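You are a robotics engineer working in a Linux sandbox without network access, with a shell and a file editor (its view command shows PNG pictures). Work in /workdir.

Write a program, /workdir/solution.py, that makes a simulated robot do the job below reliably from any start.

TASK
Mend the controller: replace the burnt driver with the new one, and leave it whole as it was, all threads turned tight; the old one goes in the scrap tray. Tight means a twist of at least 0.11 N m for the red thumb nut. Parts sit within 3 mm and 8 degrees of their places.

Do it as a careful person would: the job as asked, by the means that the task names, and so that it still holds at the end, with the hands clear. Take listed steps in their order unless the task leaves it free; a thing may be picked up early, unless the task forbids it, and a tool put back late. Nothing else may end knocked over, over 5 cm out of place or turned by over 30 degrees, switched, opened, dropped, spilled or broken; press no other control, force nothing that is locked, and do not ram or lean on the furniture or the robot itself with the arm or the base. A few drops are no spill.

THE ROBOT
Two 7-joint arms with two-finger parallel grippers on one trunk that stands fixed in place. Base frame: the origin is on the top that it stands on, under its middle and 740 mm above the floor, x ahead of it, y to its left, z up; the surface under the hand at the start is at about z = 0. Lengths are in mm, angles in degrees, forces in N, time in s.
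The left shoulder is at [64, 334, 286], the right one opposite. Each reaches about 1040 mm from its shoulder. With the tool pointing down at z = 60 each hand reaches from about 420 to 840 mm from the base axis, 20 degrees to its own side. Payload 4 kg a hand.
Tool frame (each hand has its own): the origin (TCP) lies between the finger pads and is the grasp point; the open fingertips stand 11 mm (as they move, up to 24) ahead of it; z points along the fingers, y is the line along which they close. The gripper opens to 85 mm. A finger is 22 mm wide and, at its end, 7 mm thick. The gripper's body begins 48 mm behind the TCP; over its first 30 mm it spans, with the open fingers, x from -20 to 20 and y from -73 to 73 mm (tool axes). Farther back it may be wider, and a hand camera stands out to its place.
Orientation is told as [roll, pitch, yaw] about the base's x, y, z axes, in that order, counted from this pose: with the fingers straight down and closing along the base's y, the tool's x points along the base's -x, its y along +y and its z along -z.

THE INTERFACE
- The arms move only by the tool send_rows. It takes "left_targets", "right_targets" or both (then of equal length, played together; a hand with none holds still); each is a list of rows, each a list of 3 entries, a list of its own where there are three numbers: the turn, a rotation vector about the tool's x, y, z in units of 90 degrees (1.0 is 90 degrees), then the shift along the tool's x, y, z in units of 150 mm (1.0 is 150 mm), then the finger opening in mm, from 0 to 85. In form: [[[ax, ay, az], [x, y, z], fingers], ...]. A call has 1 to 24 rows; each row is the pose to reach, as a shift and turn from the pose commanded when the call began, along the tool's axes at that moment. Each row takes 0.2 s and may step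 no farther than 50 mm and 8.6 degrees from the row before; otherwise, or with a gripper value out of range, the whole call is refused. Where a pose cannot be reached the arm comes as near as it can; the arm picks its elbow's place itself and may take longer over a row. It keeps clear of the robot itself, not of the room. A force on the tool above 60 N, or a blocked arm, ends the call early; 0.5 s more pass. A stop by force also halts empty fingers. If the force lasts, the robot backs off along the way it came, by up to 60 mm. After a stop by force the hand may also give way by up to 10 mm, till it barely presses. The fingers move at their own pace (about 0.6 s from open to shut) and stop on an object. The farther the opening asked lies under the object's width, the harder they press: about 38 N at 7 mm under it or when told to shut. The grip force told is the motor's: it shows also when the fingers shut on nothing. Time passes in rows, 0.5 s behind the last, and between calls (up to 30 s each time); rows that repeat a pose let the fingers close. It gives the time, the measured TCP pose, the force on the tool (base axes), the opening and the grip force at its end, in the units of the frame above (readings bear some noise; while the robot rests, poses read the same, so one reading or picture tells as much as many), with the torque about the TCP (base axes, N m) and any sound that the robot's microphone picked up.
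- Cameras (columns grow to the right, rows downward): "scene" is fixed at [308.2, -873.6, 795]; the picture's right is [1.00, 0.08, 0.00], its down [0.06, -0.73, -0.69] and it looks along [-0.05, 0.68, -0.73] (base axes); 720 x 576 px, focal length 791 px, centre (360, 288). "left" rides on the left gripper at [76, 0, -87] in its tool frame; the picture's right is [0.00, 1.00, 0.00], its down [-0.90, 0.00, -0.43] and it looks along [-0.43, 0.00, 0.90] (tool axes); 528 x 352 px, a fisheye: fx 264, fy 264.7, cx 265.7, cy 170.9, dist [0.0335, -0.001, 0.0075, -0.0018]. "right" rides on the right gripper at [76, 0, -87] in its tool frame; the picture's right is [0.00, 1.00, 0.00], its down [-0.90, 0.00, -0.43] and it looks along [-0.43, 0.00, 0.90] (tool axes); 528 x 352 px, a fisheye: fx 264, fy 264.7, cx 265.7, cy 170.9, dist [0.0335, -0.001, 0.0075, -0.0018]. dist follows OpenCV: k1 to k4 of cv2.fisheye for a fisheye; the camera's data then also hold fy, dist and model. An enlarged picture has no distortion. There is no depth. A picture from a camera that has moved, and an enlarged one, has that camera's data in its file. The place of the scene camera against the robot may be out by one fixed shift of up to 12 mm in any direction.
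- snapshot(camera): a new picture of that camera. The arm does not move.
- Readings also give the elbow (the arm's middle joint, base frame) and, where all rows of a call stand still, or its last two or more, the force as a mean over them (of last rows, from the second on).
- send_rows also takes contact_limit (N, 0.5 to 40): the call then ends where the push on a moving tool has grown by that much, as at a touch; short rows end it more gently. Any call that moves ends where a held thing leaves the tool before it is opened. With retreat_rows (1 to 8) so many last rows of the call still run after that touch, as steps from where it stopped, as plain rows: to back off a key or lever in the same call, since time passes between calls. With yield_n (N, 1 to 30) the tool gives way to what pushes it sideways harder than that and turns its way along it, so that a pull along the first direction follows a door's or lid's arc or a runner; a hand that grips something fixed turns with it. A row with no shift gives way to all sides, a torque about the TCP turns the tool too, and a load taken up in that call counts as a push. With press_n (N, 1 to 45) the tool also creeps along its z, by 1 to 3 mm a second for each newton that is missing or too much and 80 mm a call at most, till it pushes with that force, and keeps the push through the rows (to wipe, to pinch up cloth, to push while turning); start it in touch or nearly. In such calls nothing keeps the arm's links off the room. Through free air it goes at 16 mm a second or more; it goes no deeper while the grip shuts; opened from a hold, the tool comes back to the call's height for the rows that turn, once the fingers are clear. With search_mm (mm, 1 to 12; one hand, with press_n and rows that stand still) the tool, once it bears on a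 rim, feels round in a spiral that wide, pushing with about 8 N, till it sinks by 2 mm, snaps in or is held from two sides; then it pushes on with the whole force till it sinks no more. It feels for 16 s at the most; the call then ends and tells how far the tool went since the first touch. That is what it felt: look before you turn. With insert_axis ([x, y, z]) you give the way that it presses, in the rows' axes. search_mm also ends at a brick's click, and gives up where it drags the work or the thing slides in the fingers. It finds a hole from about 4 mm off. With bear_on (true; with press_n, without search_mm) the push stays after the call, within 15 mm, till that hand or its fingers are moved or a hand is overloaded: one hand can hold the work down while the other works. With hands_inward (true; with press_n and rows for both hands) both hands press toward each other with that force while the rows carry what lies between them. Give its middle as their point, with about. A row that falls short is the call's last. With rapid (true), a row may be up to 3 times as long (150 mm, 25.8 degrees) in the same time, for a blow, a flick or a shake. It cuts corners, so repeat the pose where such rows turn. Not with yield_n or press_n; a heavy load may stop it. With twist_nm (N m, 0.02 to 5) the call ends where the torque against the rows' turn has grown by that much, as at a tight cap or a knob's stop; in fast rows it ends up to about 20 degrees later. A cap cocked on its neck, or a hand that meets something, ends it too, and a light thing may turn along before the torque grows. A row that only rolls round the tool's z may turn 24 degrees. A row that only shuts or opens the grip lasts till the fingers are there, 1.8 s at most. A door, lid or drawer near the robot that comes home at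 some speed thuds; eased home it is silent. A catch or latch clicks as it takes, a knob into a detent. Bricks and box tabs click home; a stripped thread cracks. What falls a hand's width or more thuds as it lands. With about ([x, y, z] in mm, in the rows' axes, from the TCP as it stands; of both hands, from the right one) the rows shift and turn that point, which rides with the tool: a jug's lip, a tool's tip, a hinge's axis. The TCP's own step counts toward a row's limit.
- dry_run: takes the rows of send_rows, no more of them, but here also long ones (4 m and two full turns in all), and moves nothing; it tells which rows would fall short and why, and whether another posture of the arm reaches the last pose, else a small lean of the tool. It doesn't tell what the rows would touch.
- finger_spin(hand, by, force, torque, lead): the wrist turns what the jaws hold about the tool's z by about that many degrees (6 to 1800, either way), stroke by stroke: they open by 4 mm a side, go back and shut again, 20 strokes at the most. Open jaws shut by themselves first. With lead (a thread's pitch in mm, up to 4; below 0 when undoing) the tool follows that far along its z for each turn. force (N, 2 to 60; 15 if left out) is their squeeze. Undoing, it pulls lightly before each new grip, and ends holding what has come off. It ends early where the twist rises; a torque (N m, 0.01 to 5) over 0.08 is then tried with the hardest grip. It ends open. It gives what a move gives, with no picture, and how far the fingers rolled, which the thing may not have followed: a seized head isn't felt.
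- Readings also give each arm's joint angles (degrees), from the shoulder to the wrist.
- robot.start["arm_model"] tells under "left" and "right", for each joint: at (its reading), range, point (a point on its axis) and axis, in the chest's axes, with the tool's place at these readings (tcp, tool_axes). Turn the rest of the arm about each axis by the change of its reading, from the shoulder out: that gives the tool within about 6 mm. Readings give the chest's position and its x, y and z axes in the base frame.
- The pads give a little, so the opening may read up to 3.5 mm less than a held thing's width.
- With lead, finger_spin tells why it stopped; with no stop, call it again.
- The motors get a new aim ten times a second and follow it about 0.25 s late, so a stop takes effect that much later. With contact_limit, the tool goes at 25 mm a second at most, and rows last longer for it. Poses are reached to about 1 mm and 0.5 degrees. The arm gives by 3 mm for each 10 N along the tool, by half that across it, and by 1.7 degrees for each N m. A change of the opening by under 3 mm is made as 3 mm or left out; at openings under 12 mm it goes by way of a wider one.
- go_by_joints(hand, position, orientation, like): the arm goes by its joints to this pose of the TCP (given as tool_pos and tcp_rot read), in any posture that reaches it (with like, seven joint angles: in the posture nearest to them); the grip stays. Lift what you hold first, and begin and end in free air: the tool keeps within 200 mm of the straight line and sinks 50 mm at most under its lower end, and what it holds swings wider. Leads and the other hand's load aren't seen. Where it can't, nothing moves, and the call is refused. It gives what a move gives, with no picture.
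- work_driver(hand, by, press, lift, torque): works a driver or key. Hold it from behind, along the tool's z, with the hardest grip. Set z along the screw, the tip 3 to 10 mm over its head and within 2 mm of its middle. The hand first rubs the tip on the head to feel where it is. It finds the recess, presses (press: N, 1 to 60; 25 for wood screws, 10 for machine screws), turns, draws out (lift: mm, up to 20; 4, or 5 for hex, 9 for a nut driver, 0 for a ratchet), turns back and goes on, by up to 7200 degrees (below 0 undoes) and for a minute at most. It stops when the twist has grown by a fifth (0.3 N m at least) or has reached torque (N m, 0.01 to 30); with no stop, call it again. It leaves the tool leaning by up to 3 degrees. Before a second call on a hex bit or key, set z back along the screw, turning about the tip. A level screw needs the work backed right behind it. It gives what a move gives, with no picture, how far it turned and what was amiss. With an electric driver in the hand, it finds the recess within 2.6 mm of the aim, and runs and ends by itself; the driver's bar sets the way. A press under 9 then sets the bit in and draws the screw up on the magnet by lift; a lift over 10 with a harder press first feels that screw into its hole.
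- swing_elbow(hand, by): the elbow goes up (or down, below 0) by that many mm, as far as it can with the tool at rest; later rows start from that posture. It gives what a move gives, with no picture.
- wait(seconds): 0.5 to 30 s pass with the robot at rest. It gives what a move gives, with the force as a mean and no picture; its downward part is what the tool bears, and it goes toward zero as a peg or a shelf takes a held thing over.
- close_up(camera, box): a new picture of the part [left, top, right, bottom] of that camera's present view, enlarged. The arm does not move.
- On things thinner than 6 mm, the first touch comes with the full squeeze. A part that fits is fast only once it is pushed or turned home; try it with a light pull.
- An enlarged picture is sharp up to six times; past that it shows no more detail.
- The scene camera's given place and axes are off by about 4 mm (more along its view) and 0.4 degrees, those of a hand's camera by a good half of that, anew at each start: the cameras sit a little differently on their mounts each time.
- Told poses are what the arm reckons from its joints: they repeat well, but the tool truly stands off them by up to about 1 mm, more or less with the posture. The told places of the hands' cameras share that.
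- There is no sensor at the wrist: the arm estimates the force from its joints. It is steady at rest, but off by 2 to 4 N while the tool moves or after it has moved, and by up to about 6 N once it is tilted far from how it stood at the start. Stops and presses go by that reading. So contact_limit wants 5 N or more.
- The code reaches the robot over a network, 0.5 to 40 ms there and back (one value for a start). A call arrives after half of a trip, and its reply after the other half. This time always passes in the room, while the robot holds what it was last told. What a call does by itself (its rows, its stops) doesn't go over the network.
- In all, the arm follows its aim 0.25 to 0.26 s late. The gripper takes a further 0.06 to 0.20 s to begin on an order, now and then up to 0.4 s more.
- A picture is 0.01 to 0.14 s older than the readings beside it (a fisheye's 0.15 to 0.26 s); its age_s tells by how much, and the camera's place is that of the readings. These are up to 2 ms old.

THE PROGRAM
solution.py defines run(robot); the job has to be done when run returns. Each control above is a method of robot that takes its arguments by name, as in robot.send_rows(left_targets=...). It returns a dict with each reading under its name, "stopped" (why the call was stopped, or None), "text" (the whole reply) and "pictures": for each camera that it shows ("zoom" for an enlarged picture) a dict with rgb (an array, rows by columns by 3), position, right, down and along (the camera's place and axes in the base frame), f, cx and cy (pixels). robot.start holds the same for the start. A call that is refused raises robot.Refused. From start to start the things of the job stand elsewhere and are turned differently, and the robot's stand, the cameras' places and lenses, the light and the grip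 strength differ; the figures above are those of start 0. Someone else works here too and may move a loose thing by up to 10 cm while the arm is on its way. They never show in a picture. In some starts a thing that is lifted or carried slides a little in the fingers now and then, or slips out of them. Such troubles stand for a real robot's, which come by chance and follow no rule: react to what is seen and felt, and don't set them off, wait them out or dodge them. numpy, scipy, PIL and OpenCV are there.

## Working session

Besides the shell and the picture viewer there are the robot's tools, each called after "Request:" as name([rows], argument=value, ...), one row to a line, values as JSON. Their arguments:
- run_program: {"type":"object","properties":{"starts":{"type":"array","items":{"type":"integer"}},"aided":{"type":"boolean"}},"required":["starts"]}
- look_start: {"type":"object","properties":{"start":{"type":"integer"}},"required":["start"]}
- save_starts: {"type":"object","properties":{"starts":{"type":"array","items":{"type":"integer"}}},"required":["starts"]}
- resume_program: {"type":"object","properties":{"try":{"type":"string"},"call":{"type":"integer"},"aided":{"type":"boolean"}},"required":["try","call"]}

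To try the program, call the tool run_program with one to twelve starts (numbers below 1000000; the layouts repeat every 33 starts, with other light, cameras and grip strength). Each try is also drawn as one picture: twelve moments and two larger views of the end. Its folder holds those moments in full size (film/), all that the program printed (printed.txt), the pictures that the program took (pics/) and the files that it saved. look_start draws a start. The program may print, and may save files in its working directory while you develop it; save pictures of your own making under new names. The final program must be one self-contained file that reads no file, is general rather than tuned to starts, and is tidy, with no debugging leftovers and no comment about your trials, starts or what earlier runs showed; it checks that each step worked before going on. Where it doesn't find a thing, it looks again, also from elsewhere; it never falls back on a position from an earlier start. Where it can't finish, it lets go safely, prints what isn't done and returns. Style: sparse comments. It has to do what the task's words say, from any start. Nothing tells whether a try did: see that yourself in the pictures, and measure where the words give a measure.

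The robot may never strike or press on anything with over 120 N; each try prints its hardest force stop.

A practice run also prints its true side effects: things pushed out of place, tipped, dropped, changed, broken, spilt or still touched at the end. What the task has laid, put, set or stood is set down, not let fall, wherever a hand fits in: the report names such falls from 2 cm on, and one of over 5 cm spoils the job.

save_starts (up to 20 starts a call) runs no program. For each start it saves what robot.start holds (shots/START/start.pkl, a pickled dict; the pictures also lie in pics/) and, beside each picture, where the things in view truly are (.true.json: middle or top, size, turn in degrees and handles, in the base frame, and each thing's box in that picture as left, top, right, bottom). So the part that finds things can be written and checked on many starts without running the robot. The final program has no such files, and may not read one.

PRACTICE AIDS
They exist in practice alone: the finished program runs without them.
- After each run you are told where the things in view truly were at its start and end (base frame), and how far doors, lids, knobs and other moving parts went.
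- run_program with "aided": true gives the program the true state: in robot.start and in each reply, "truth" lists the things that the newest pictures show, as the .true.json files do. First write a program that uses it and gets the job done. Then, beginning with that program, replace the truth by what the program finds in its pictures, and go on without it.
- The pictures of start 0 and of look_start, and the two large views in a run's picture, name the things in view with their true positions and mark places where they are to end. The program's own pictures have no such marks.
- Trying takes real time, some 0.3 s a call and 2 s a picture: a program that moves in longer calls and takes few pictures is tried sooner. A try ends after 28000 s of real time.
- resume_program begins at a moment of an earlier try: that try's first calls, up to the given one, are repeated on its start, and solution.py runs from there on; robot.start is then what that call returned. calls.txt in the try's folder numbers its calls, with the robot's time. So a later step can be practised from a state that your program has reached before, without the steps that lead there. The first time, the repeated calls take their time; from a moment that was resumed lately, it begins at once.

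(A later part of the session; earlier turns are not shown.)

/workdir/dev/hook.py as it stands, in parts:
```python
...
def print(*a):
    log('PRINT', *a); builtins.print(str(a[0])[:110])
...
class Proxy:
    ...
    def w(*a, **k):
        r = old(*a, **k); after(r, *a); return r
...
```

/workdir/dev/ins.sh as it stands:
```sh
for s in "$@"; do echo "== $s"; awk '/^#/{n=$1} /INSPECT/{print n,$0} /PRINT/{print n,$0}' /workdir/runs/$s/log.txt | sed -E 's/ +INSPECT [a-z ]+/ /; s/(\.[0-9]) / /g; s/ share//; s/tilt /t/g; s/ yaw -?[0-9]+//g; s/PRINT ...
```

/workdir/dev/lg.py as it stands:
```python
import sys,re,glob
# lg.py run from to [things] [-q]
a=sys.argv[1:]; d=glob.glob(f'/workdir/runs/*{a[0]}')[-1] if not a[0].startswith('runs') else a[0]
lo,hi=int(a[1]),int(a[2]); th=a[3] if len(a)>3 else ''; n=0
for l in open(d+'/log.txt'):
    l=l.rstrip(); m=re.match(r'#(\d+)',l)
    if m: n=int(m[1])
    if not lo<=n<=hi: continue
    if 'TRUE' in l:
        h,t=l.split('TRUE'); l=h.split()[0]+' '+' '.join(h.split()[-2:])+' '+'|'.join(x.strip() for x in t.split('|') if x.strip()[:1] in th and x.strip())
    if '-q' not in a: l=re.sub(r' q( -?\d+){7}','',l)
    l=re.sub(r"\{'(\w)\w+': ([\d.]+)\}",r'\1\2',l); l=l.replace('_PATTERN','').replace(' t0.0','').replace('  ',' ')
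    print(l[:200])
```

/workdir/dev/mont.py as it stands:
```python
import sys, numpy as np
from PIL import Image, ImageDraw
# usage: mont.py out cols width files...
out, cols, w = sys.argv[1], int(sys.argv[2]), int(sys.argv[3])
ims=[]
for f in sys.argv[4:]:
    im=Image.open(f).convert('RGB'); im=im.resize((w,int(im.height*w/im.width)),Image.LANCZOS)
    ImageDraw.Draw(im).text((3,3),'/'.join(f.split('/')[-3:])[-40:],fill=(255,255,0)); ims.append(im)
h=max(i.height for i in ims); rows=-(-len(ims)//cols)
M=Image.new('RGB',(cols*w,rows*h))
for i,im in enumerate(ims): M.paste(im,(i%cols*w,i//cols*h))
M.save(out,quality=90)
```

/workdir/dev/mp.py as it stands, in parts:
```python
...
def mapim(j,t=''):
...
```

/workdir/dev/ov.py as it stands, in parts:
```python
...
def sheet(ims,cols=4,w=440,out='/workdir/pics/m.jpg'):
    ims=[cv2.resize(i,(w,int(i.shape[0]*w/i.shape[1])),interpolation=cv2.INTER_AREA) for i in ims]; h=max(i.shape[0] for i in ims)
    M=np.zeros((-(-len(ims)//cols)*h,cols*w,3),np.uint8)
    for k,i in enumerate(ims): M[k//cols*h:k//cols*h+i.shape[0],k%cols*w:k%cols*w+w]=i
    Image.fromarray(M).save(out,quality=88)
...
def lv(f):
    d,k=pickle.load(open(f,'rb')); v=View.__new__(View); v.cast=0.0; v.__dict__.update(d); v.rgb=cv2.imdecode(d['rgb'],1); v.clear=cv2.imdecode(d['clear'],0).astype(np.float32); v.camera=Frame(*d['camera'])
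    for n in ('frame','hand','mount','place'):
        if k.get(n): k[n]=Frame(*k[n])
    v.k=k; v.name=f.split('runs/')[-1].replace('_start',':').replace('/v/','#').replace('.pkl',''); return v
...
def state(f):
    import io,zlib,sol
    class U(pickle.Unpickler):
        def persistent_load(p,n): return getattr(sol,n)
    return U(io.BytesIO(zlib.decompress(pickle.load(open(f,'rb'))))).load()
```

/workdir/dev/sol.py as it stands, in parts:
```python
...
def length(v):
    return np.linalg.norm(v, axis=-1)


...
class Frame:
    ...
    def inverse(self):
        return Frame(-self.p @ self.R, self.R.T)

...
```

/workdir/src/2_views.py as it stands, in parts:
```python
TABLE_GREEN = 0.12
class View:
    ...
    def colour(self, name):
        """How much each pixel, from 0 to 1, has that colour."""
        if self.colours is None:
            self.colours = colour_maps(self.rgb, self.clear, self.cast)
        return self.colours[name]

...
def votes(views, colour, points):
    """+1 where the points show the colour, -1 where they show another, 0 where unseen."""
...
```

View /workdir/pics/m.jpg

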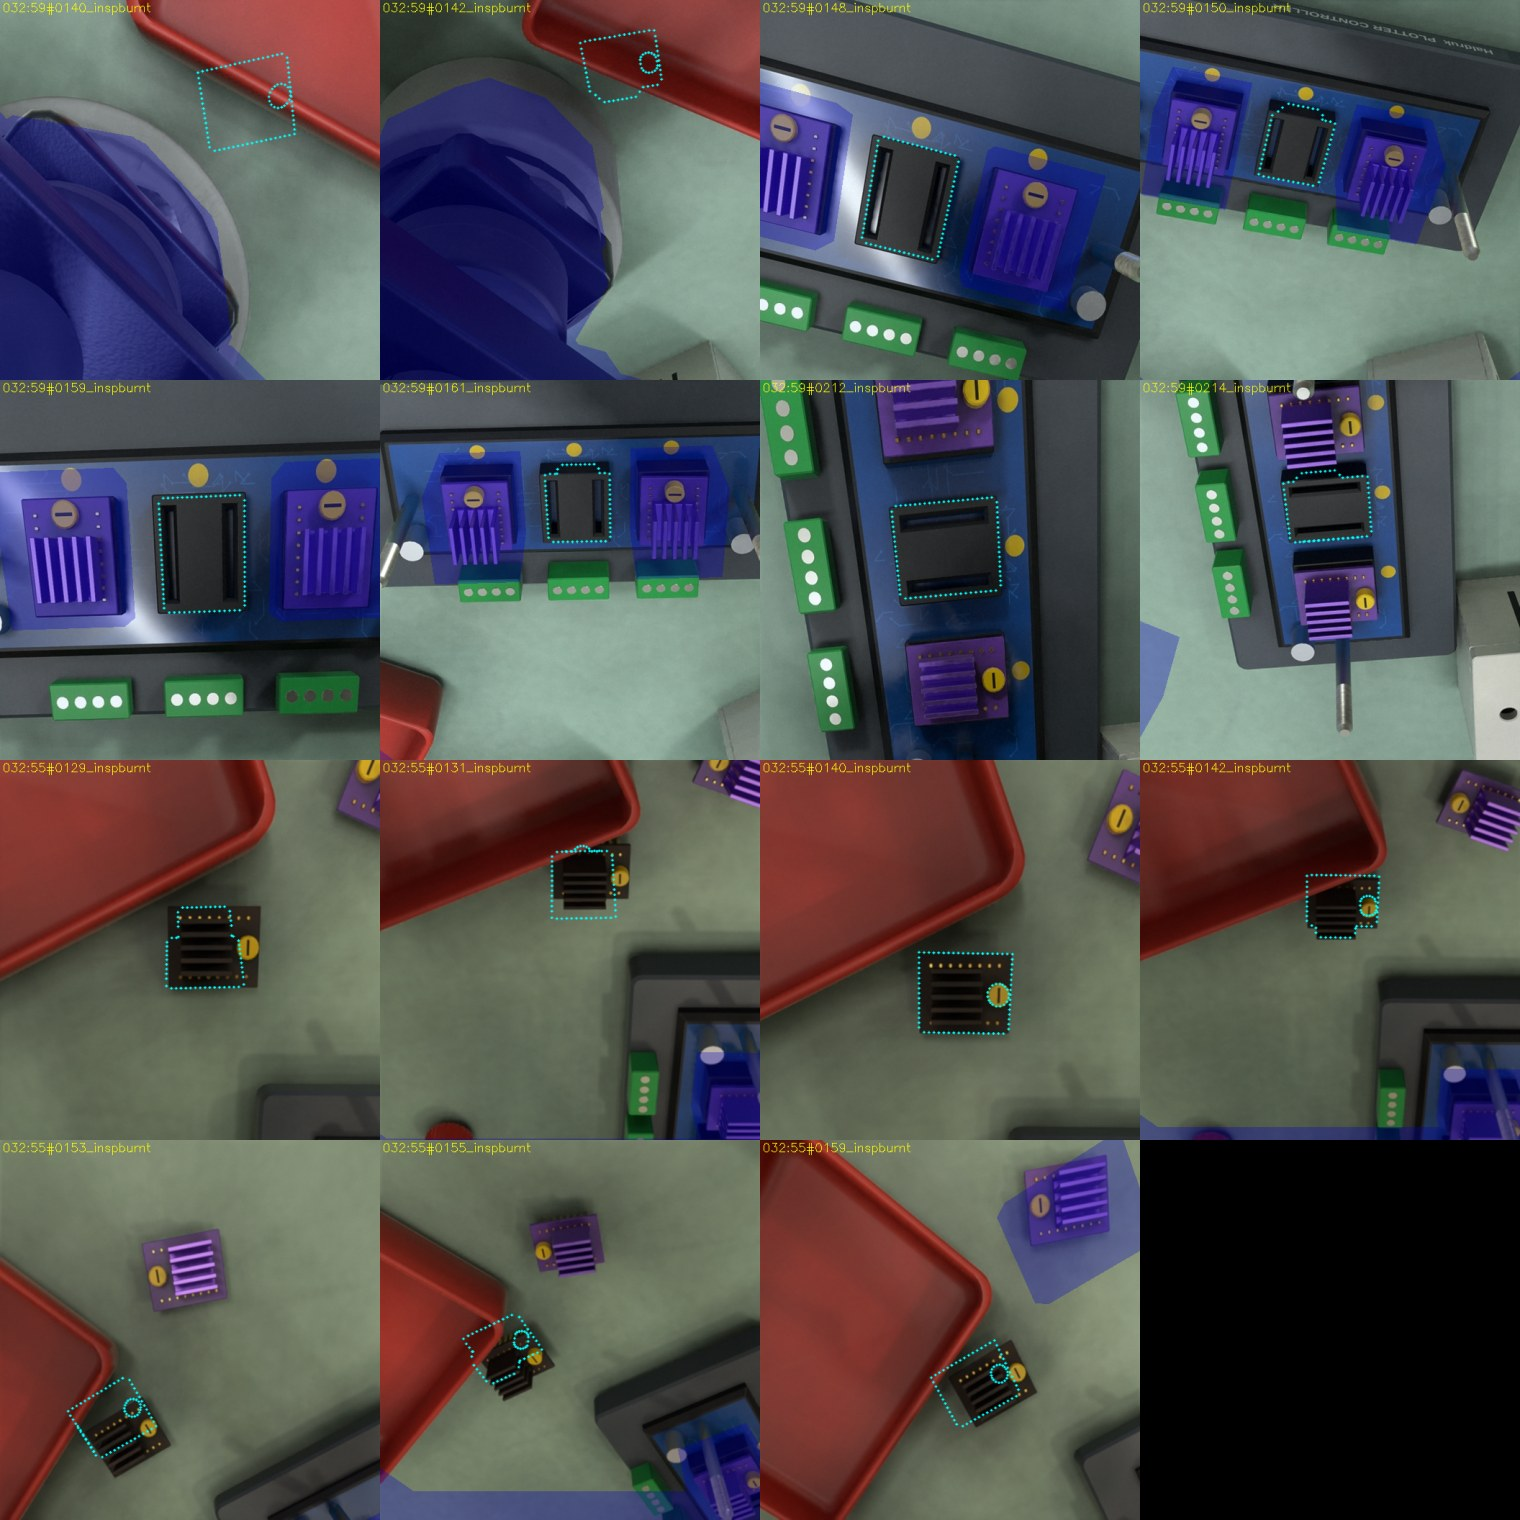

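```bash
cd /workdir; for s in 51 56; do echo == $s; grep -n "STOP" runs/032_start$s/log.txt | grep -v "changed by as much\|twist\|torque" | sed -E 's/ q( -?[0-9]+){7}//' | cut -c1-260 | head -4; done; N=30 bash dev/ins.sh 032_start49 032_start51 032_start56 | cut -c1-900
```

```text
== 51
266:#194 t433.3 follow/_dropping l16  p 263.1 240.0 304.8 r 1.3 -1.5 -170.7 F -1.9 -0.5 -2.9 Tz 0.11 o28.1 g0.0 STOP stopped in row 16 (left hand): the arm was blocked (hand on something outside); the commanded pose is now the measured one stops so far: 1
267:#195 t434.3 follow/_dropping l10  p 269.1 234.3 303.4 r 2.7 -0.4 -164.9 F -0.9 0.4 -0.4 Tz 0.02 o28.1 g0.1 STOP stopped in row 3 (left hand): the force on the tool passed its limit at 62 N (the readings are from after the stop); the commanded stops so far:
269:#197 t436.5 follow/_dropping l13  p 275.3 226.9 343.7 r 0.4 -0.4 -162.7 F -1.6 0.4 -0.2 Tz 0.02 o28.1 g0.1 STOP stopped in row 4 (left hand): the force on the tool passed its limit at 63 N (the readings are from after the stop); the commanded stops so far:
271:#199 t438.6 follow/_dropping l12  p 269.1 208.9 387.8 r 5.5 -5.4 -154.0 F -0.5 -2.9 -1.3 Tz 0.06 o28.1 g0.1 STOP stopped in row 4 (left hand): the arm was blocked (hand on something outside); the commanded pose is now the measured one the left forearm lean
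== 56
169:#119 t292.5 follow/_dropping l11  p 25.5 -144.9 128.6 r -0.2 1.2 80.4 F -1.2 0.5 1.1 Tz 0.21 o50.4 g0.1 STOP stopped in row 9 (left hand): the held thing left the tool; the commanded pose is now the measured one 
192:#138 t336.1 follow/_dropping r11  p -62.7 -161.3 142.6 r 0.1 -3.7 -87.0 F -0.4 0.1 -1.3 Tz 0.11 o0.0 g27.1 STOP stopped in row 4 (right hand): the held thing left the tool; the commanded pose is now the measured one 
370:#286 t634.3 follow/_dropping l22  p 378.6 168.6 390.0 r -0.9 2.2 158.0 F -10.0 -23.3 -1.4 Tz 0.07 o27.1 g0.0 STOP stopped in row 22 (left hand): the arm was blocked (hand on something outside); the commanded pose is now the measured one stops so far: 1
372:#288 t636.5 follow/_dropping l10  p 388.2 162.8 423.8 r -2.6 5.2 158.1 F 0.2 0.1 0.5 Tz 0.11 o28.1 g0.1 STOP stopped in row 4 (left hand): the force on the tool passed its limit at 68 N (the readings are from after the stop); the commanded stops so far: 2,
== 032_start49
#176 PRINT DROP new driver 291 -176 110.0;#179  new driver slipped out;#185 367 -168 9 t106 true 366 -167 10 t106;#185  left arm has no room there;#191 367 -167 9 t106 true 366 -167 10 t106;#191  left arm has no room there;#197 366 -167 9 t106 true 366 -167 10 t106;#219 473 -522 9 t106 true 473 -522 10 t106;#239 435 -581 11 t0 true 435 -581 11 t0;#302  new driver does not go in;#351 PRINT DROP thumb nut 290 -298 92.5;#354  thumb nut slipped out;#380 145 237 10 t90 true 146 238 11 t90;#404 473 -519 10 t90 true 473 -521 11 t90;#425 455 -556 6 t0 true 456 -556 7 t0;#603 PRINT The controller is mended.;
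== 032_start51
#91 PRINT DROP thumb nut 330 -342 22.5;#94  thumb nut slipped out;#102 301 -321 6 t180 true 302 -322 7 t180;#129 468 -544 10 t90 true 468 -546 11 t90;#151 457 -521 6 t0 true 457 -523 7 t0;#451 PRINT The controller is mended.;
== 032_start56
#119  hood slipped out;#131 -39 -163 20 t180 true -39 -163 20 t180;#138  hood slipped out;#145 -43 -163 20 t180 true -42 -163 20 t180;#169 193 -503 28 t85 true 195 -502 28 t90;#191 269 -506 60 NONE true 283 -498 29 t173;#201 279 -505 20 t180 true 283 -498 29 t173;#223 265 -513 28 t90 true 265 -512 28 t90;#245 273 -485 28 t7 true 272 -484 29 t8;#264 527 -271 20 t0 true 527 -270 20 t0;#295  left arm cannot get out of the way;#305  left arm cannot get out of the way;#312  burnt driver slipped out;#319 77 -83 11 t0 true 79 -84 11 t0;#340  left arm cannot get out of the way;#346 78 -83 11 t0 true 79 -84 11 t0;#367  left arm cannot get out of the way;#373 78 -83 11 t0 true 79 -84 11 t0;#394  left arm cannot get out of the way;#394 PRINT Not done: put the burnt driver in the scrap tray; fit the new driver; put the hood back; tighten the second thumb nut; tighten the first thumb nut; slide the c
```

```bash
cd /workdir; python3 dev/lg.py 032_start51 188 204 L -q | cut -c1-200; sed -n '266p;271p' runs/032_start51/log.txt | cut -c150-600; python3 dev/lg.py 032_start56 283 292 L -q | cut -c1-200; grep -h -o "left [a-z]* lean.*" runs/032_start5[16]/log.txt | sort | uniq -c; tail -5 runs/032_start51/printed.txt | cut -c1-600; python3 dev/mont.py pics/m.jpg 2 720 runs/032_start51/pics/000_scene.png runs/032_start56/pics/000_scene.png
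```

```text
#188 t419.2 travel/_dropping l3 p 209.2 -368.2 60.2 r 0.3 0.2 120.0 F -2.5 -0.2 -1.3 Tz 0.08 o14.0 g25.1 q 79 72 6 26 -6 82 -16
#189 t419.9 lower/_dropping l1 p 210.7 -367.7 55.1 r 0.2 0.1 120.0 F -1.4 0.2 -0.9 Tz 0.0 o14.0 g24.6 q 79 73 6 26 -6 82 -16
#190 t422.9 lower/_dropping l15 c6.0 p 209.8 -367.1 43.2 r -0.3 0.2 120.0 F -1.2 1.0 0.2 Tz 0.08 o14.0 g24.7 q 79 73 7 27 -6 80 -16 STOP stopped in row 12 (left hand): the force on the tool changed by
  lower short 0.2
#191 t424.1 fingers/_dropping l1 p 209.8 -367.0 43.1 r -0.3 0.2 120.0 F -1.1 0.5 -0.6 Tz 0.08 o28.1 g0.1 q 79 73 7 27 -6 80 -16
#192 t425.0 rise/_dropping l2 p 210.0 -367.4 79.2 r -0.2 0.3 120.0 F -1.3 1.1 -1.9 Tz 0.06 o28.1 g0.1 q 79 72 7 24 -6 85 -16
===== fit the new driver
  grip new driver right 0.0 2.5 19.0 180.0 0.0 True
#193 t429.5 follow/_dropping l17 p 365.2 -73.6 244.5 r 0.0 0.1 145.1 F -1.3 -1.0 -1.8 Tz 0.19 o28.1 g0.0 q 56 29 6 79 -3 72 -15
#194 t433.3 follow/_dropping l16 p 263.1 240.0 304.8 r 1.3 -1.5 -170.7 F -1.9 -0.5 -2.9 Tz 0.11 o28.1 g0.0 q 41 -12 16 117 1 75 -35 STOP stopped in row 16 (left hand): the arm was blocked (hand on som
#195 t434.3 follow/_dropping l10 p 269.1 234.3 303.4 r 2.7 -0.4 -164.9 F -0.9 0.4 -0.4 Tz 0.02 o28.1 g0.1 q 40 -12 15 117 1 73 -41 STOP stopped in row 3 (left hand): the force on the tool passed its l
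#196 t435.3 rise/_dropping l2 p 267.7 233.3 338.5 r 3.0 -2.2 -165.2 F -3.9 -1.5 -3.1 Tz 0.08 o28.1 g0.0 q 39 -12 15 111 -1 81 -39 stops so far: 2, the hardest at 62 N
#197 t436.5 follow/_dropping l13 p 275.3 226.9 343.7 r 0.4 -0.4 -162.7 F -1.6 0.4 -0.2 Tz 0.02 o28.1 g0.1 q 40 -10 12 109 2 82 -46 STOP stopped in row 4 (left hand): the force on the tool passed its l
#198 t437.4 rise/_dropping l2 p 274.8 227.1 378.7 r 0.1 -2.7 -163.1 F -4.9 -2.4 -3.7 Tz -0.1 o28.1 g0.0 q 39 -10 13 102 0 90 -43 stops so far: 3, the hardest at 63 N
#199 t438.6 follow/_dropping l12 p 269.1 208.9 387.8 r 5.5 -5.4 -154.0 F -0.5 -2.9 -1.3 Tz 0.06 o28.1 g0.1 q 35 -11 12 102 -5 88 -50 STOP stopped in row 4 (left hand): the arm was blocked (hand on som
#200 t439.9 follow/_dropping l8 p 268.9 215.7 387.8 r -1.1 -5.1 -147.5 F -2.0 0.7 -1.2 Tz 0.17 o28.1 g0.0 q 33 -8 8 99 -3 92 -58 STOP stopped in row 4 (left hand): the arm was blocked (hand on somethi
#201 t441.1 follow/_dropping l8 p 269.4 203.8 390.6 r 2.9 -6.6 -140.8 F -3.6 -14.6 1.2 Tz 0.01 o28.1 g0.1 q 30 -10 6 100 -6 90 -63 STOP stopped in row 4 (left hand): the arm was blocked (hand on somet
#202 t442.3 follow/_dropping l8 p 274.2 199.5 396.4 r 2.1 -10.5 -135.0 F -1.6 -0.1 -1.6 Tz 0.05 o28.1 g0.1 q 27 -8 8 98 -9 92 -65 STOP stopped in row 4 (left hand): the arm was blocked (hand on someth
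#203 t443.3 follow/_dropping l10 p 273.7 199.8 397.0 r 0.6 -10.9 -132.2 F -2.0 -0.1 -0.9 Tz 0.1 o28.1 g0.0 q 27 -7 7 98 -10 93 -68 STOP stopped in row 3 (left hand): the arm was blocked (forearm on so
#204 t444.4 follow/_dropping l10 p 275.5 197.9 398.0 r -0.3 -10.6 -129.6 F -1.6 -0.9 -1.3 Tz 0.09 o28.1 g0.0 q 26 -6 6 97 -9 93 -71 STOP stopped in row 3 (left hand): the arm was blocked (forearm on s
row 16 (left hand): the arm was blocked (hand on something outside); the commanded pose is now the measured one stops so far: 1
 row 4 (left hand): the arm was blocked (hand on something outside); the commanded pose is now the measured one the left forearm leant on something, up to 29 N stops so far: 4, the hardest at 63 N
#283 t627.1 lower/_dropping l15 c6.0 p 152.7 -53.6 40.4 r 0.1 -0.2 100.1 F -0.3 0.3 1.2 Tz 0.03 o13.9 g20.9 q 79 36 4 116 -6 29 9 STOP stopped in row 11 (left hand): the force on the tool changed by a
  lower short 1.4
#284 t628.3 fingers/_dropping l1 p 152.6 -53.6 40.3 r 0.1 -0.2 100.1 F -0.5 0.0 0.6 Tz 0.03 o28.1 g0.0 q 79 36 4 116 -6 29 9
#285 t629.2 rise/_dropping l2 p 152.4 -52.7 76.4 r 0.1 -0.1 100.1 F 0.6 -0.1 0.8 Tz 0.02 o28.1 g0.0 q 80 31 5 115 -5 34 8
  grip burnt driver right 0.0 2.5 19.0 0.0 0.0 True
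#286 t634.3 follow/_dropping l22 p 378.6 168.6 390.0 r -0.9 2.2 158.0 F -10.0 -23.3 -1.4 Tz 0.07 o27.1 g0.0 q 56 4 31 88 -1 87 -3 STOP stopped in row 22 (left hand): the arm was blocked (hand on somet
#287 t635.3 rise/_dropping l2 p 377.2 166.2 425.8 r 0.6 1.2 155.9 F -3.9 -4.0 0.4 Tz 0.16 o28.1 g0.1 q 53 5 30 80 -3 94 1 stops so far: 1
#288 t636.5 follow/_dropping l10 p 388.2 162.8 423.8 r -2.6 5.2 158.1 F 0.2 0.1 0.5 Tz 0.11 o28.1 g0.1 q 54 4 27 82 2 90 -6 STOP stopped in row 4 (left hand): the force on the tool passed its limit at
#289 t637.4 rise/_dropping l2 p 385.7 161.1 457.5 r 0.5 5.0 158.7 F -2.3 -1.7 -0.2 Tz -0.07 o28.1 g0.0 q 52 4 28 75 -2 96 -3 stops so far: 2, the hardest at 68 N
#290 t638.6 follow/_dropping l9 p 391.8 157.8 456.5 r -1.5 7.7 160.1 F 1.0 -2.9 1.2 Tz 0.02 o28.1 g0.1 q 53 3 25 77 1 93 -8 STOP stopped in row 4 (left hand): the force on the tool passed its limit at
#291 t639.6 rise/_dropping l2 p 391.7 157.5 491.1 r 0.7 7.8 160.7 F -1.5 -0.9 0.4 Tz -0.11 o28.1 g0.0 q 51 4 26 69 -2 99 -6 stops so far: 3, the hardest at 68 N
#292 t640.8 follow/_dropping l13 p 398.1 156.5 490.7 r -2.0 10.8 162.6 F -0.2 -2.0 1.7 Tz 0.11 o28.1 g0.0 q 52 3 23 71 3 96 -11 STOP stopped in row 4 (left hand): the force on the tool passed its limi
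      1 left forearm leant on something, up to 12 N hardest press of base, trunk or arm so far: 67 N stops so far: 51, the hardest at 68 N
      1 left forearm leant on something, up to 12 N stops so far: 12, the hardest at 68 N
      1 left forearm leant on something, up to 14 N hardest press of base, trunk or arm so far: 67 N stops so far: 32, the hardest at 68 N
      1 left forearm leant on something, up to 17 N hardest press of base, trunk or arm so far: 67 N stops so far: 41, the hardest at 68 N
      1 left forearm leant on something, up to 17 N hardest press of base, trunk or arm so far: 67 N stops so far: 59, the hardest at 68 N
      1 left forearm leant on something, up to 19 N hardest press of base, trunk or arm so far: 67 N stops so far: 55, the hardest at 68 N
      1 left forearm leant on something, up to 20 N hardest press of base, trunk or arm so far: 67 N stops so far: 38, the hardest at 68 N
      1 left forearm leant on something, up to 20 N hardest press of base, trunk or arm so far: 67 N stops so far: 43, the hardest at 68 N
      1 left forearm leant on something, up to 20 N hardest press of base, trunk or arm so far: 67 N stops so far: 44, the hardest at 68 N
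      1 left forearm leant on something, up to 21 N hardest press of base, trunk or arm so far: 67 N stops so far: 66, the hardest at 68 N
      1 left forearm leant on something, up to 22 N hardest press of base, trunk or arm so far: 67 N stops so far: 40, the hardest at 68 N
      1 left forearm leant on something, up to 23 N hardest press of base, trunk or arm so far: 67 N stops so far: 27, the hardest at 68 N
      1 left forearm leant on something, up to 23 N hardest press of base, trunk or arm so far: 67 N stops so far: 30, the hardest at 68 N
      1 left forearm leant on something, up to 24 N hardest press of base, trunk or arm so far: 67 N stops so far: 65, the hardest at 68 N
      1 left forearm leant on something, up to 25 N hardest press of base, trunk or arm so far: 67 N stops so far: 28, the hardest at 68 N
      1 left forearm leant on something, up to 26 N hardest press of base, trunk or arm so far: 67 N stops so far: 26, the hardest at 68 N
      1 left forearm leant on something, up to 27 N hardest press of base, trunk or arm so far: 67 N stops so far: 50, the hardest at 68 N
      1 left forearm leant on something, up to 29 N stops so far: 4, the hardest at 63 N
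      1 left forearm leant on something, up to 34 N hardest press of base, trunk or arm so far: 67 N stops so far: 60, the hardest at 68 N
      1 left forearm leant on something, up to 36 N hardest press of base, trunk or arm so far: 51 N stops so far: 10, the hardest at 63 N
      1 left forearm leant on something, up to 36 N hardest press of base, trunk or arm so far: 67 N stops so far: 69, the hardest at 68 N
      1 left forearm leant on something, up to 43 N hardest press of base, trunk or arm so far: 67 N stops so far: 62, the hardest at 68 N
      1 left forearm leant on something, up to 43 N hardest press of base, trunk or arm so far: 67 N stops so far: 68, the hardest at 68 N
      1 left forearm leant on something, up to 48 N hardest press of base, trunk or arm so far: 51 N stops so far: 9, the hardest at 63 N
      1 left forearm leant on something, up to 48 N hardest press of base, trunk or arm so far: 67 N stops so far: 67, the hardest at 68 N
      1 left forearm leant on something, up to 49 N hardest press of base, trunk or arm so far: 59 N stops so far: 18, the hardest at 68 N
      1 left forearm leant on something, up to 51 N hardest press of base, trunk or arm so far: 51 N stops so far: 8, the hardest at 63 N
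      1 left forearm leant on something, up to 51 N hardest press of base, trunk or arm so far: 63 N stops so far: 23, the hardest at 68 N
      1 left forearm leant on something, up to 51 N hardest press of base, trunk or arm so far: 67 N stops so far: 64, the hardest at 68 N
      1 left forearm leant on something, up to 51 N stops so far: 6, the hardest at 63 N
      1 left forearm leant on something, up to 53 N hardest press of base, trunk or arm so far: 59 N stops so far: 17, the hardest at 68 N
      1 left forearm leant on something, up to 54 N hardest press of base, trunk or arm so far: 67 N stops so far: 29, the hardest at 68 N
      1 left forearm leant on something, up to 54 N hardest press of base, trunk or arm so far: 67 N stops so far: 49, the hardest at 68 N
      1 left forearm leant on something, up to 57 N hardest press of base, trunk or arm so far: 59 N stops so far: 19, the hardest at 68 N
      1 left forearm leant on something, up to 58 N hardest press of base, trunk or arm so far: 51 N stops so far: 7, the hardest at 63 N
      1 left forearm leant on something, up to 58 N hardest press of base, trunk or arm so far: 67 N stops so far: 37, the hardest at 68 N
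      1 left forearm leant on something, up to 58 N hardest press of base, trunk or arm so far: 67 N stops so far: 47, the hardest at 68 N
      1 left forearm leant on something, up to 59 N hardest press of base, trunk or arm so far: 67 N stops so far: 58, the hardest at 68 N
      1 left forearm leant on something, up to 6 N hardest press of base, trunk or arm so far: 67 N stops so far: 33, the hardest at 68 N
      1 left forearm leant on something, up to 60 N hardest press of base, trunk or arm so far: 67 N stops so far: 36, the hardest at 68 N
      1 left forearm leant on something, up to 61 N hardest press of base, trunk or arm so far: 60 N stops so far: 20, the hardest at 68 N
      1 left forearm leant on something, up to 61 N hardest press of base, trunk or arm so far: 60 N stops so far: 21, the hardest at 68 N
      1 left forearm leant on something, up to 63 N hardest press of base, trunk or arm so far: 67 N stops so far: 35, the hardest at 68 N
      1 left forearm leant on something, up to 63 N hardest press of base, trunk or arm so far: 67 N stops so far: 70, the hardest at 68 N
      1 left forearm leant on something, up to 64 N hardest press of base, trunk or arm so far: 51 N stops so far: 15, the hardest at 68 N
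      1 left forearm leant on something, up to 65 N hardest press of base, trunk or arm so far: 67 N stops so far: 57, the hardest at 68 N
      1 left forearm leant on something, up to 66 N hardest press of base, trunk or arm so far: 67 N stops so far: 45, the hardest at 68 N
      1 left forearm leant on something, up to 66 N hardest press of base, trunk or arm so far: 67 N stops so far: 63, the hardest at 68 N
      1 left forearm leant on something, up to 67 N hardest press of base, trunk or arm so far: 63 N stops so far: 24, the hardest at 68 N
      1 left forearm leant on something, up to 67 N hardest press of base, trunk or arm so far: 67 N stops so far: 39, the hardest at 68 N
      1 left forearm leant on something, up to 67 N hardest press of base, trunk or arm so far: 67 N stops so far: 48, the hardest at 68 N
      1 left forearm leant on something, up to 67 N hardest press of base, trunk or arm so far: 67 N stops so far: 61, the hardest at 68 N
      1 left forearm leant on something, up to 68 N hardest press of base, trunk or arm so far: 59 N stops so far: 16, the hardest at 68 N
      1 left forearm leant on something, up to 69 N hardest press of base, trunk or arm so far: 67 N stops so far: 25, the hardest at 68 N
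      1 left forearm leant on something, up to 69 N hardest press of base, trunk or arm so far: 67 N stops so far: 42, the hardest at 68 N
      1 left forearm leant on something, up to 70 N hardest press of base, trunk or arm so far: 67 N stops so far: 46, the hardest at 68 N
      1 left forearm leant on something, up to 71 N hardest press of base, trunk or arm so far: 63 N stops so far: 22, the hardest at 68 N
      1 left forearm leant on something, up to 72 N hardest press of base, trunk or arm so far: 67 N stops so far: 56, the hardest at 68 N
      1 left forearm leant on something, up to 8 N hardest press of base, trunk or arm so far: 67 N stops so far: 52, the hardest at 68 N
      1 left forearm leant on something, up to 9 N hardest press of base, trunk or arm so far: 67 N stops so far: 31, the hardest at 68 N
take off the second thumb nut: the thumb nut slipped out
The controller is mended.
```

View /workdir/pics/m.jpg

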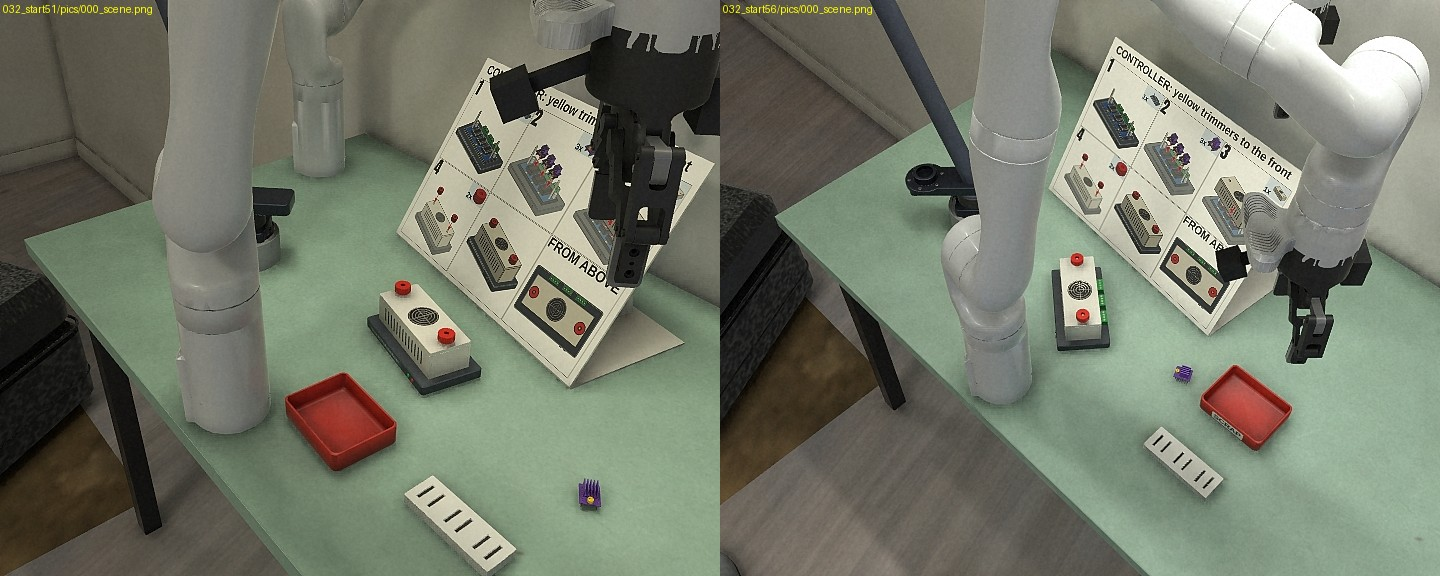

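```bash
cd /workdir; cat dev/mp.py; cat src/2_views.py | sed -n 1,150p; ls runs/032_start51/*.pkl runs/032_start56/*.pkl; ls runs/032_start51/v | grep -E "wide|scene" | tr '\n' ' '
```

```text
from fake import *
def mapim(j,t=''):
    r=j.room; im=np.zeros((*r.table.shape,3),np.uint8); im[r.table]=(60,90,60); im[r.bare]=(110,170,110); im=cv2.resize(im,None,fx=3,fy=3,interpolation=cv2.INTER_NEAREST)
    px=lambda p:((np.atleast_2d(p)[:,1::-1]-r.cells[0,0,1::-1])/2+1).astype(np.int32)
    for th in j.things:
        if th.frame is not None: cv2.polylines(im,[cv2.convexHull(px(th.frame(th.box())))],True,(255,255,0),1)
    if r.leaflet: cv2.polylines(im,[cv2.convexHull(px(r.leaflet(LEAFLET_FACE)))],True,(255,255,255),1)
    for b in r.fixed: cv2.circle(im,tuple(map(int,px(b)[0])),int(b[3]/2),(255,80,80),1)
    for a in j.arms:
        for b in a.balls(): cv2.circle(im,tuple(map(int,px(b)[0])),int(b[3]/2),(80,120,255),1)
    n,d=r.walls; out=((r.cells@n.T)>d).any(-1); im[cv2.resize(out.astype(np.uint8),None,fx=3,fy=3,interpolation=0)>0]+=np.uint8([70,0,0])
    im=np.ascontiguousarray(im[::-1,::-1][120:-150]); cv2.putText(im,t,(5,25),0,.9,(255,255,255),2); return im
if __name__=='__main__':
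    sheet([mapim(load(d),d) for d in sys.argv[1:]]+[np.array(Image.open(f'/workdir/shots/{int(d.split("start")[1])%33}/pics/000_scene.png').convert('RGB'))[:504] for d in sys.argv[1:]],len(sys.argv)-1,600)
TABLE_GREEN = 0.12


class View:
    """A picture, the camera that took it, and what of it the robot hides."""

    def __init__(self, picture, camera=None, cast=0.0):
        self.rgb = picture["rgb"]
        axes = np.array([picture[k] for k in ("right", "down", "along")], float).T
        self.camera = camera or Frame(picture["position"], axes)
        self.focal = np.array([picture["f"], picture.get("fy", picture["f"])], float)
        self.centre = np.array([picture["cx"], picture["cy"]], float)
        self.fisheye = picture["dist"] if picture.get("model") == "fisheye" else None
        self.size = np.array(self.rgb.shape[1::-1])
        self.clear = np.ones(self.rgb.shape[:2], np.float32)
        self.cast, self.colours = cast, None

    def bent(self, angle):
        return angle * np.polyval([*self.fisheye[::-1], 1], angle ** 2)

    def pixels(self, local):
        across = length(local[..., :2]) + 1e-9
        if self.fisheye is None:
            scale = 1 / np.maximum(local[..., 2], 0.05 * across)
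        else:
            scale = self.bent(np.minimum(np.arctan2(across, local[..., 2]), 1.6)) / across
        return self.centre + self.focal * local[..., :2] * scale[..., None]

    def project(self, points):
        return self.pixels(self.camera.inverse()(points))

    def at_height(self, pixel, z):
        flat = (np.asarray(pixel, float) - self.centre) / self.focal
        if self.fisheye is not None:
            angles = np.linspace(0, 1.5, 300)
            radius = length(flat) + 1e-9
            flat = flat * (np.tan(np.interp(radius, self.bent(angles), angles)) / radius)[..., None]
        ray = flat @ self.camera.R[:, :2].T + self.camera.R[:, 2]
        return self.camera.p + ray * ((z - self.camera.p[2]) / np.minimum(ray[..., 2], -0.05))[..., None]

    def scale(self, point):
        """Pixels to a millimetre there."""
        local = self.camera.inverse()(point)
        return self.focal[0] / max(local[2] if self.fisheye is None else length(local), 1)

    def outline(self, points):
        return cv2.convexHull(self.project(points).astype(np.float32))[:, 0]

    def hide(self, points):
        if self.camera.inverse()(points)[:, 2].max() > 0:
            cv2.fillConvexPoly(self.clear, self.outline(points).astype(np.int32), 0)

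    def without(self, bodies):
        view = copy.copy(self)
        view.clear = self.clear.copy()
        for body in bodies:
            view.hide(body)
        return view

    def colour(self, name):
        """How much each pixel, from 0 to 1, has that colour."""
        if self.colours is None:
            self.colours = colour_maps(self.rgb, self.clear, self.cast)
        return self.colours[name]

    def read(self, name, points):
        return sample(self.colour(name), self.project(points))

    def balance(self, points):
        """Learns the camera's green cast from points that mostly show the table."""
        values = self.read("greenish", points)[sample(self.clear, self.project(points)) > 0.99]
        casts = values + self.cast - TABLE_GREEN
        casts = casts[np.abs(casts) < 0.075]
        if len(casts) > max(100, 0.2 * len(values)):
            self.cast, self.colours = float(np.median(casts)), None


def colour_maps(rgb, clear, cast):
    smooth = cv2.GaussianBlur(rgb.astype(np.float32), (0, 0), 0.8)
    r, g, b = np.moveaxis(np.log(smooth + 10) - np.float32((0, cast, 0)), -1, 0)
    light = smooth.max(-1)
    light = light / np.percentile(light[clear > 0] if clear.any() else light, 70)
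    greenish = cv2.GaussianBlur(g - (r + b) / 2, (0, 0), 1.0)
    maps = {
        "red": ramp(r - np.maximum(g, b), 0.25, 0.55) * ramp(g - b, 0.5, 0.35),
        "purple": ramp(np.minimum(r, b) - g, 0.04, 0.2) * ramp(b - g, 0.1, 0.3) * ramp(b - r, -0.2, -0.05),
        "yellow": ramp(np.minimum(r, g) - b, 0.22, 0.42) * ramp(r - g, -0.15, -0.05) * ramp(light, 0.35, 0.6),
        "blue": ramp(b - r, 0.25, 0.55) * ramp(g - r, 0.0, 0.15),
        "green": ramp(g - np.maximum(r, b), 0.2, 0.4),
        "table": ramp(greenish, 0.06, 0.1) * ramp(greenish, 0.32, 0.24) * ramp(light, 0.25, 0.4),
        "light": np.log(light + 0.1),
        "greenish": greenish,
    }
    plain = 1 - np.maximum.reduce([maps[k] for k in ("red", "purple", "yellow", "blue", "green", "table")])
    maps["plain"] = plain
    maps["pale"] = plain * ramp(light, 0.6, 0.85)
    maps["dark"] = plain * ramp(light, 0.8, 0.55) * clear
    maps["shade"], maps["any"] = -maps["light"], 2 * maps["light"]
    return {name: image.astype(np.float32) for name, image in maps.items()}


def sample(image, pixels):
    grid = (pixels - 0.5).astype(np.float32).reshape(len(pixels), -1, 2)
    return cv2.remap(image, grid[..., 0], grid[..., 1], cv2.INTER_LINEAR).reshape(pixels.shape[:-1])


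def blobs(view, colour, z):
    """Patches of a colour, as their place at height z and their area in mm2."""
    mask = (view.colour(colour) > 0.5).astype(np.uint8)
    gap = 2 * int(max(view.scale(view.at_height(view.size / 2, z)), 1)) + 1
    mask = cv2.morphologyEx(mask, cv2.MORPH_CLOSE, np.ones((gap, gap), np.uint8))
    _, _, stats, middles = cv2.connectedComponentsWithStats(mask)
    found = []
    for count, middle in zip(stats[1:, cv2.CC_STAT_AREA], middles[1:]):
        if count >= 10:
            place = view.at_height(middle + 0.5, z)
            found.append((place, count / view.scale(place) ** 2))
    return found


def floor_grid(centre, span, step, z=0.0):
    ticks = np.arange(-round(span / step), round(span / step) + 1) * step
    x, y = np.meshgrid(centre[0] + ticks, centre[1] + ticks, indexing="ij")
    return np.stack([x, y, np.full(x.shape, z)], -1)


def votes(views, colour, points):
    """+1 where the points show the colour, -1 where they show another, 0 where unseen."""
    total = seen = 0
    for view in views:
        pixels = view.project(points)
        clear = sample(view.clear, pixels)
        total = total + clear * (2 * sample(view.colour(colour), pixels) - 1)
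        seen = seen + clear
    return total / np.maximum(seen, 1)


def sweep(views, pattern, centre, span, step, yaws):
    """Tries a pattern of coloured points at every place and yaw; gives the best with its score."""
    pad = int(max(length(points[:, :2]).max() for points, _, _ in pattern) / step) + 2
    n = 2 * round(span / step) + 1
    layers = {}
    for points, colour, _ in pattern:
        for z in set(points[:, 2]):
            if (colour, z) not in layers:
                grid = floor_grid(centre, (n // 2 + pad) * step, step, centre[2] + z)
                layers[colour, z] = votes(views, colour, grid)
    whole = sum(abs(weight) for _, _, weight in pattern)
    best = (None, -2.0)
    for yaw in yaws:
runs/032_start51/state_0.pkl
runs/032_start51/state_14.pkl
runs/032_start51/state_151.pkl
runs/032_start51/state_168.pkl
runs/032_start51/state_171.pkl
runs/032_start51/state_192.pkl
runs/032_start51/state_235.pkl
runs/032_start51/state_257.pkl
runs/032_start51/state_349.pkl
runs/032_start51/state_450.pkl
runs/032_start51/state_56.pkl
runs/032_start56/state_0.pkl
runs/032_start56/state_109.pkl
runs/032_start56/state_18.pkl
runs/032_start56/state_264.pkl
runs/032_start56/state_269.pkl
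runs/032_start56/state_59.pkl
0003_scene.pkl 0004_wide.pkl 0005_wide.pkl 0014_wide.pkl 0050_scene.pkl 0091_scene.pkl 0096_wide.pkl 0097_scene.pkl 0114_scene.pkl 0123_wide.pkl 0124_scene.pkl 0136_scene.pkl 0145_wide.pkl 0146_scene.pkl 0161_scene.pkl 0183_wide.pkl 0184_scene.pkl 0186_wide.pkl 0187_scene.pkl 0264_scene.pkl 0353_wide.pkl 0354_scene.pkl 0361_scene.pkl 
```

```bash
cd /workdir/dev; cat > t33.py <<'E'
from mp import *
from ov import state,lv
ims=[]
for s,k in ((51,192),(56,269)):
    j=state(f'/workdir/runs/032_start{s}/state_{k}.pkl'); ims.append(mapim(j,f'{s} {k}'))
    fs=sorted(glob.glob(f'/workdir/runs/032_start{s}/v/*'))
    fs=[f for f in fs if ('wide' in f or 'scene' in f) and int(f.split('/')[-1][:4])<k]
    best=[]
    L=j.room.leaflet
    beyond=L.inverse()(j.room.cells)[...,1]>190
    for f in fs:
        v=lv(f); vote=votes([v],'table',j.room.cells); vote[length(j.room.cells-v.camera.p)>3*v.camera.p[2]]=0
        n=((vote>.3)&beyond).sum(); best.append((n,f,v.cast))
    print([(int(n),f[-14:-4],round(c,3)) for n,f,c in best])
    for n,f,c in sorted(best)[::-1][:2]:
        v=lv(f); im=v.rgb.copy(); im[(v.colour('table')>.65)&(v.clear>0)]//=np.uint8([2,1,2]); cv2.putText(im,v.name,(3,16),0,.55,(255,255,0),1); ims.append(im)
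sheet(ims,3,520)
E
python3 t33.py
```

```text
[(70, '0003_scene', 0.041), (195, '/0004_wide', 0.015), (161, '/0005_wide', 0.024), (66, '/0014_wide', 0.02), (90, '0050_scene', 0.039), (41, '0091_scene', 0.046), (0, '/0096_wide', 0.018), (24, '0097_scene', 0.047), (17, '0114_scene', 0.051), (0, '/0123_wide', 0.021), (68, '0124_scene', 0.04), (7333, '0136_scene', -0.045), (0, '/0145_wide', 0.02), (69, '0146_scene', 0.04), (88, '0161_scene', 0.045), (0, '/0183_wide', 0.015), (8348, '0184_scene', -0.043), (0, '/0186_wide', 0.013), (8142, '0187_scene', -0.04)]
[(503, '0003_scene', 0.013), (1307, '/0004_wide', 0.012), (834, '/0005_wide', 0.004), (0, '/0012_wide', 0.015), (776, '/0018_wide', 0.018), (689, '0053_scene', 0.019), (695, '0103_scene', 0.018), (692, '0118_scene', 0.019), (0, '/0120_wide', 0.017), (702, '0121_scene', 0.015), (0, '/0139_wide', 0.005), (713, '0140_scene', 0.005), (0, '/0162_wide', 0.006), (13473, '0163_scene', -0.055), (0, '/0186_wide', 0.005), (695, '0187_scene', 0.019), (0, '/0192_wide', 0.004), (858, '0193_scene', -0.018), (0, '/0197_wide', 0.005), (0, '/0216_wide', 0.008), (714, '0217_scene', 0.008), (0, '/0239_wide', 0.006), (693, '0240_scene', 0.018), (709, '0252_scene', 0.008), (365, '/0259_wide', 0.006), (410, '0260_scene', 0.018)]
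```

View /workdir/pics/m.jpg

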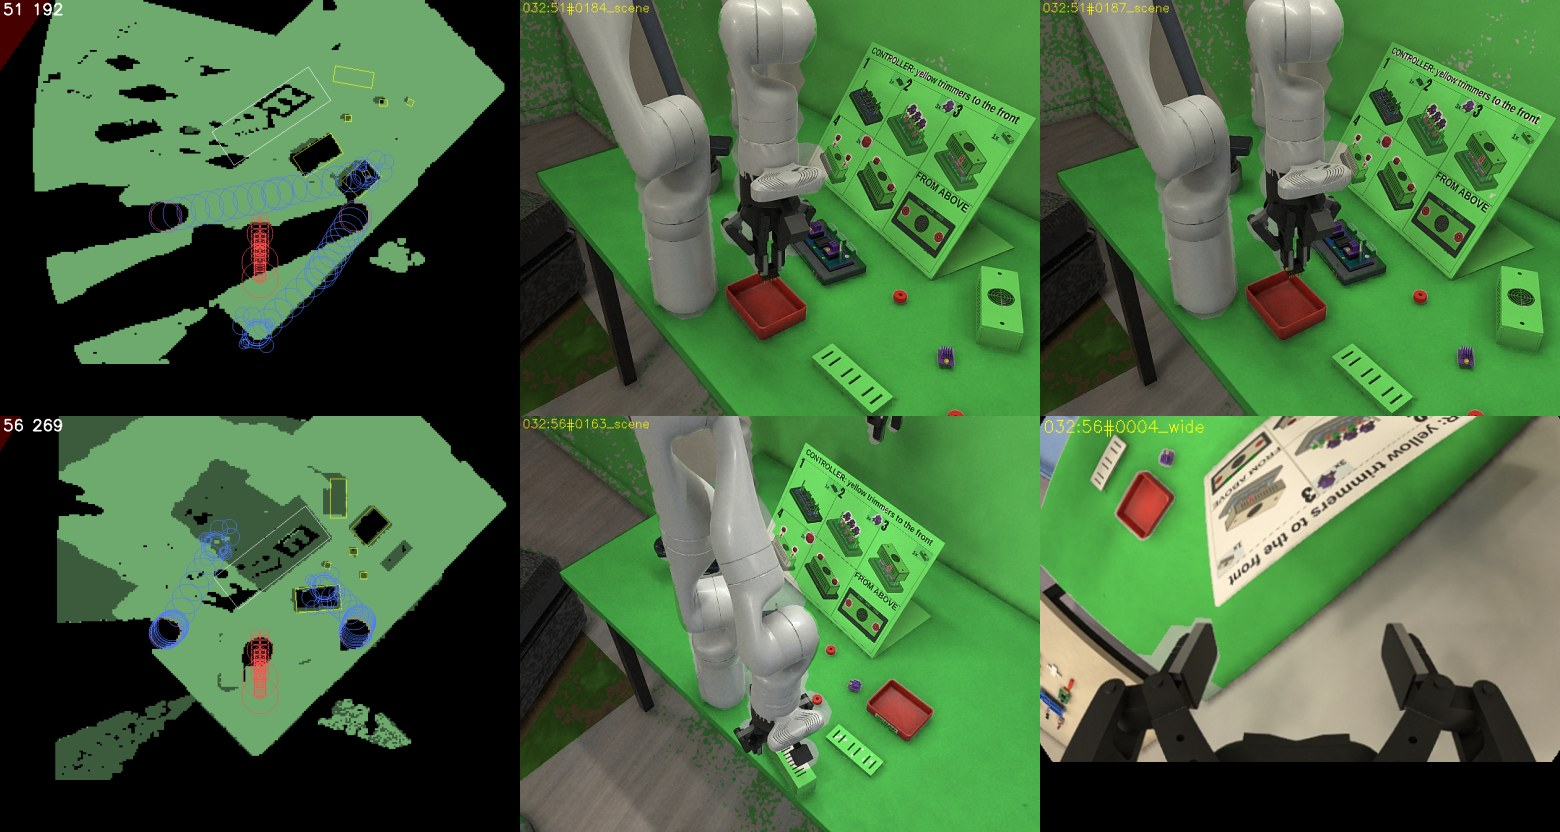

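```bash
cd /workdir/dev; cat > t34.py <<'E'
from ov import *
import collections
def est(v):
    v.cast=0.0; v.colours=None
    c=v.colour('greenish')[(v.clear>0)&(v.colour('light')>-.5)]-TABLE_GREEN
    n=(v.clear>0).sum()
    c=c[np.abs(c)<0.09]
    if len(c)<0.15*n: return np.nan,0
    top=np.sort(c)[-int(0.06*n)]
    k=c>top-0.035
    return np.median(c[k]),k.sum()/n
rows=[]
for d in sorted(glob.glob('/workdir/runs/02[5-9]_*')+glob.glob('/workdir/runs/03*_*')):
    out=collections.defaultdict(list)
    for f in sorted(glob.glob(d+'/v/*')):
        if 'wide' in f or 'scene' in f:
            v=lv(f); key='s' if 'scene' in f else 'h%.1f'%v.focal[0]+'%.1f'%v.centre[0]
            out[key].append((*est(v),f))
    for k,l in out.items():
        a=np.array([x[0] for x in l]); m=np.nanmedian(a); w=l[np.nanargmax(np.abs(a-m))] if np.isfinite(m) else l[0]
        rows.append((d[-11:],k[0],len(a),np.isnan(a).sum(),m,np.nanmin(a)-m,np.nanmax(a)-m,w[2]))
pickle.dump(rows,open('/tmp/rows.pkl','wb'))
for k in 'sh':
    R=[r for r in rows if r[1]==k]; print(k,len(R),sum(r[2] for r in R),'nan',sum(r[3] for r in R),'median range',np.nanpercentile([r[4] for r in R],(0,5,50,95,100)).round(3).tolist())
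    for r in sorted(R,key=lambda r:r[5])[:6]: print('  ',r[0],r[2],'%.3f %.3f %.3f'%r[4:7],r[7][-14:])
    for r in sorted(R,key=lambda r:-r[6])[:3]: print('  +',r[0],r[2],'%.3f %.3f %.3f'%r[4:7],r[7][-14:])
E
time python3 t34.py 2>&1 | grep -v Warn | tail -30
```

```text
s 60 795 nan 0 median range [-0.023, -0.02, 0.01, 0.026, 0.047]
   029_start37 5 0.022 -0.006 0.001 0125_scene.pkl
   028_start29 69 0.003 -0.005 0.003 0700_scene.pkl
   032_start52 14 0.025 -0.005 0.002 0256_scene.pkl
   032_start58 10 0.017 -0.005 0.001 0298_scene.pkl
   029_start40 8 0.004 -0.004 0.001 0005_scene.pkl
   027_start25 5 0.006 -0.004 0.001 0120_scene.pkl
  + 032_start60 5 -0.023 -0.001 0.005 0003_scene.pkl
  + /030_start8 18 0.009 -0.001 0.004 0116_scene.pkl
  + 028_start29 69 0.003 -0.005 0.003 0700_scene.pkl
h 60 857 nan 5 median range [-0.039, -0.017, 0.003, 0.025, 0.03]
   029_start44 43 0.019 -0.100 0.032 /0218_wide.pkl
   /030_start8 36 0.011 -0.087 0.004 /0238_wide.pkl
   029_start43 4 0.011 -0.045 0.004 /0004_wide.pkl
   030_start28 19 -0.010 -0.039 0.007 /0120_wide.pkl
   031_start44 54 0.030 -0.022 0.009 /0196_wide.pkl
   030_start44 23 0.021 -0.014 0.023 /0137_wide.pkl
  + 032_start57 44 -0.019 -0.006 0.032 /0293_wide.pkl
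  + 029_start44 43 0.019 -0.100 0.032 /0218_wide.pkl
  + 031_start28 7 -0.039 -0.007 0.027 /0005_wide.pkl
real	1m11.492s
user	0m58.412s
sys	0m12.375s
```

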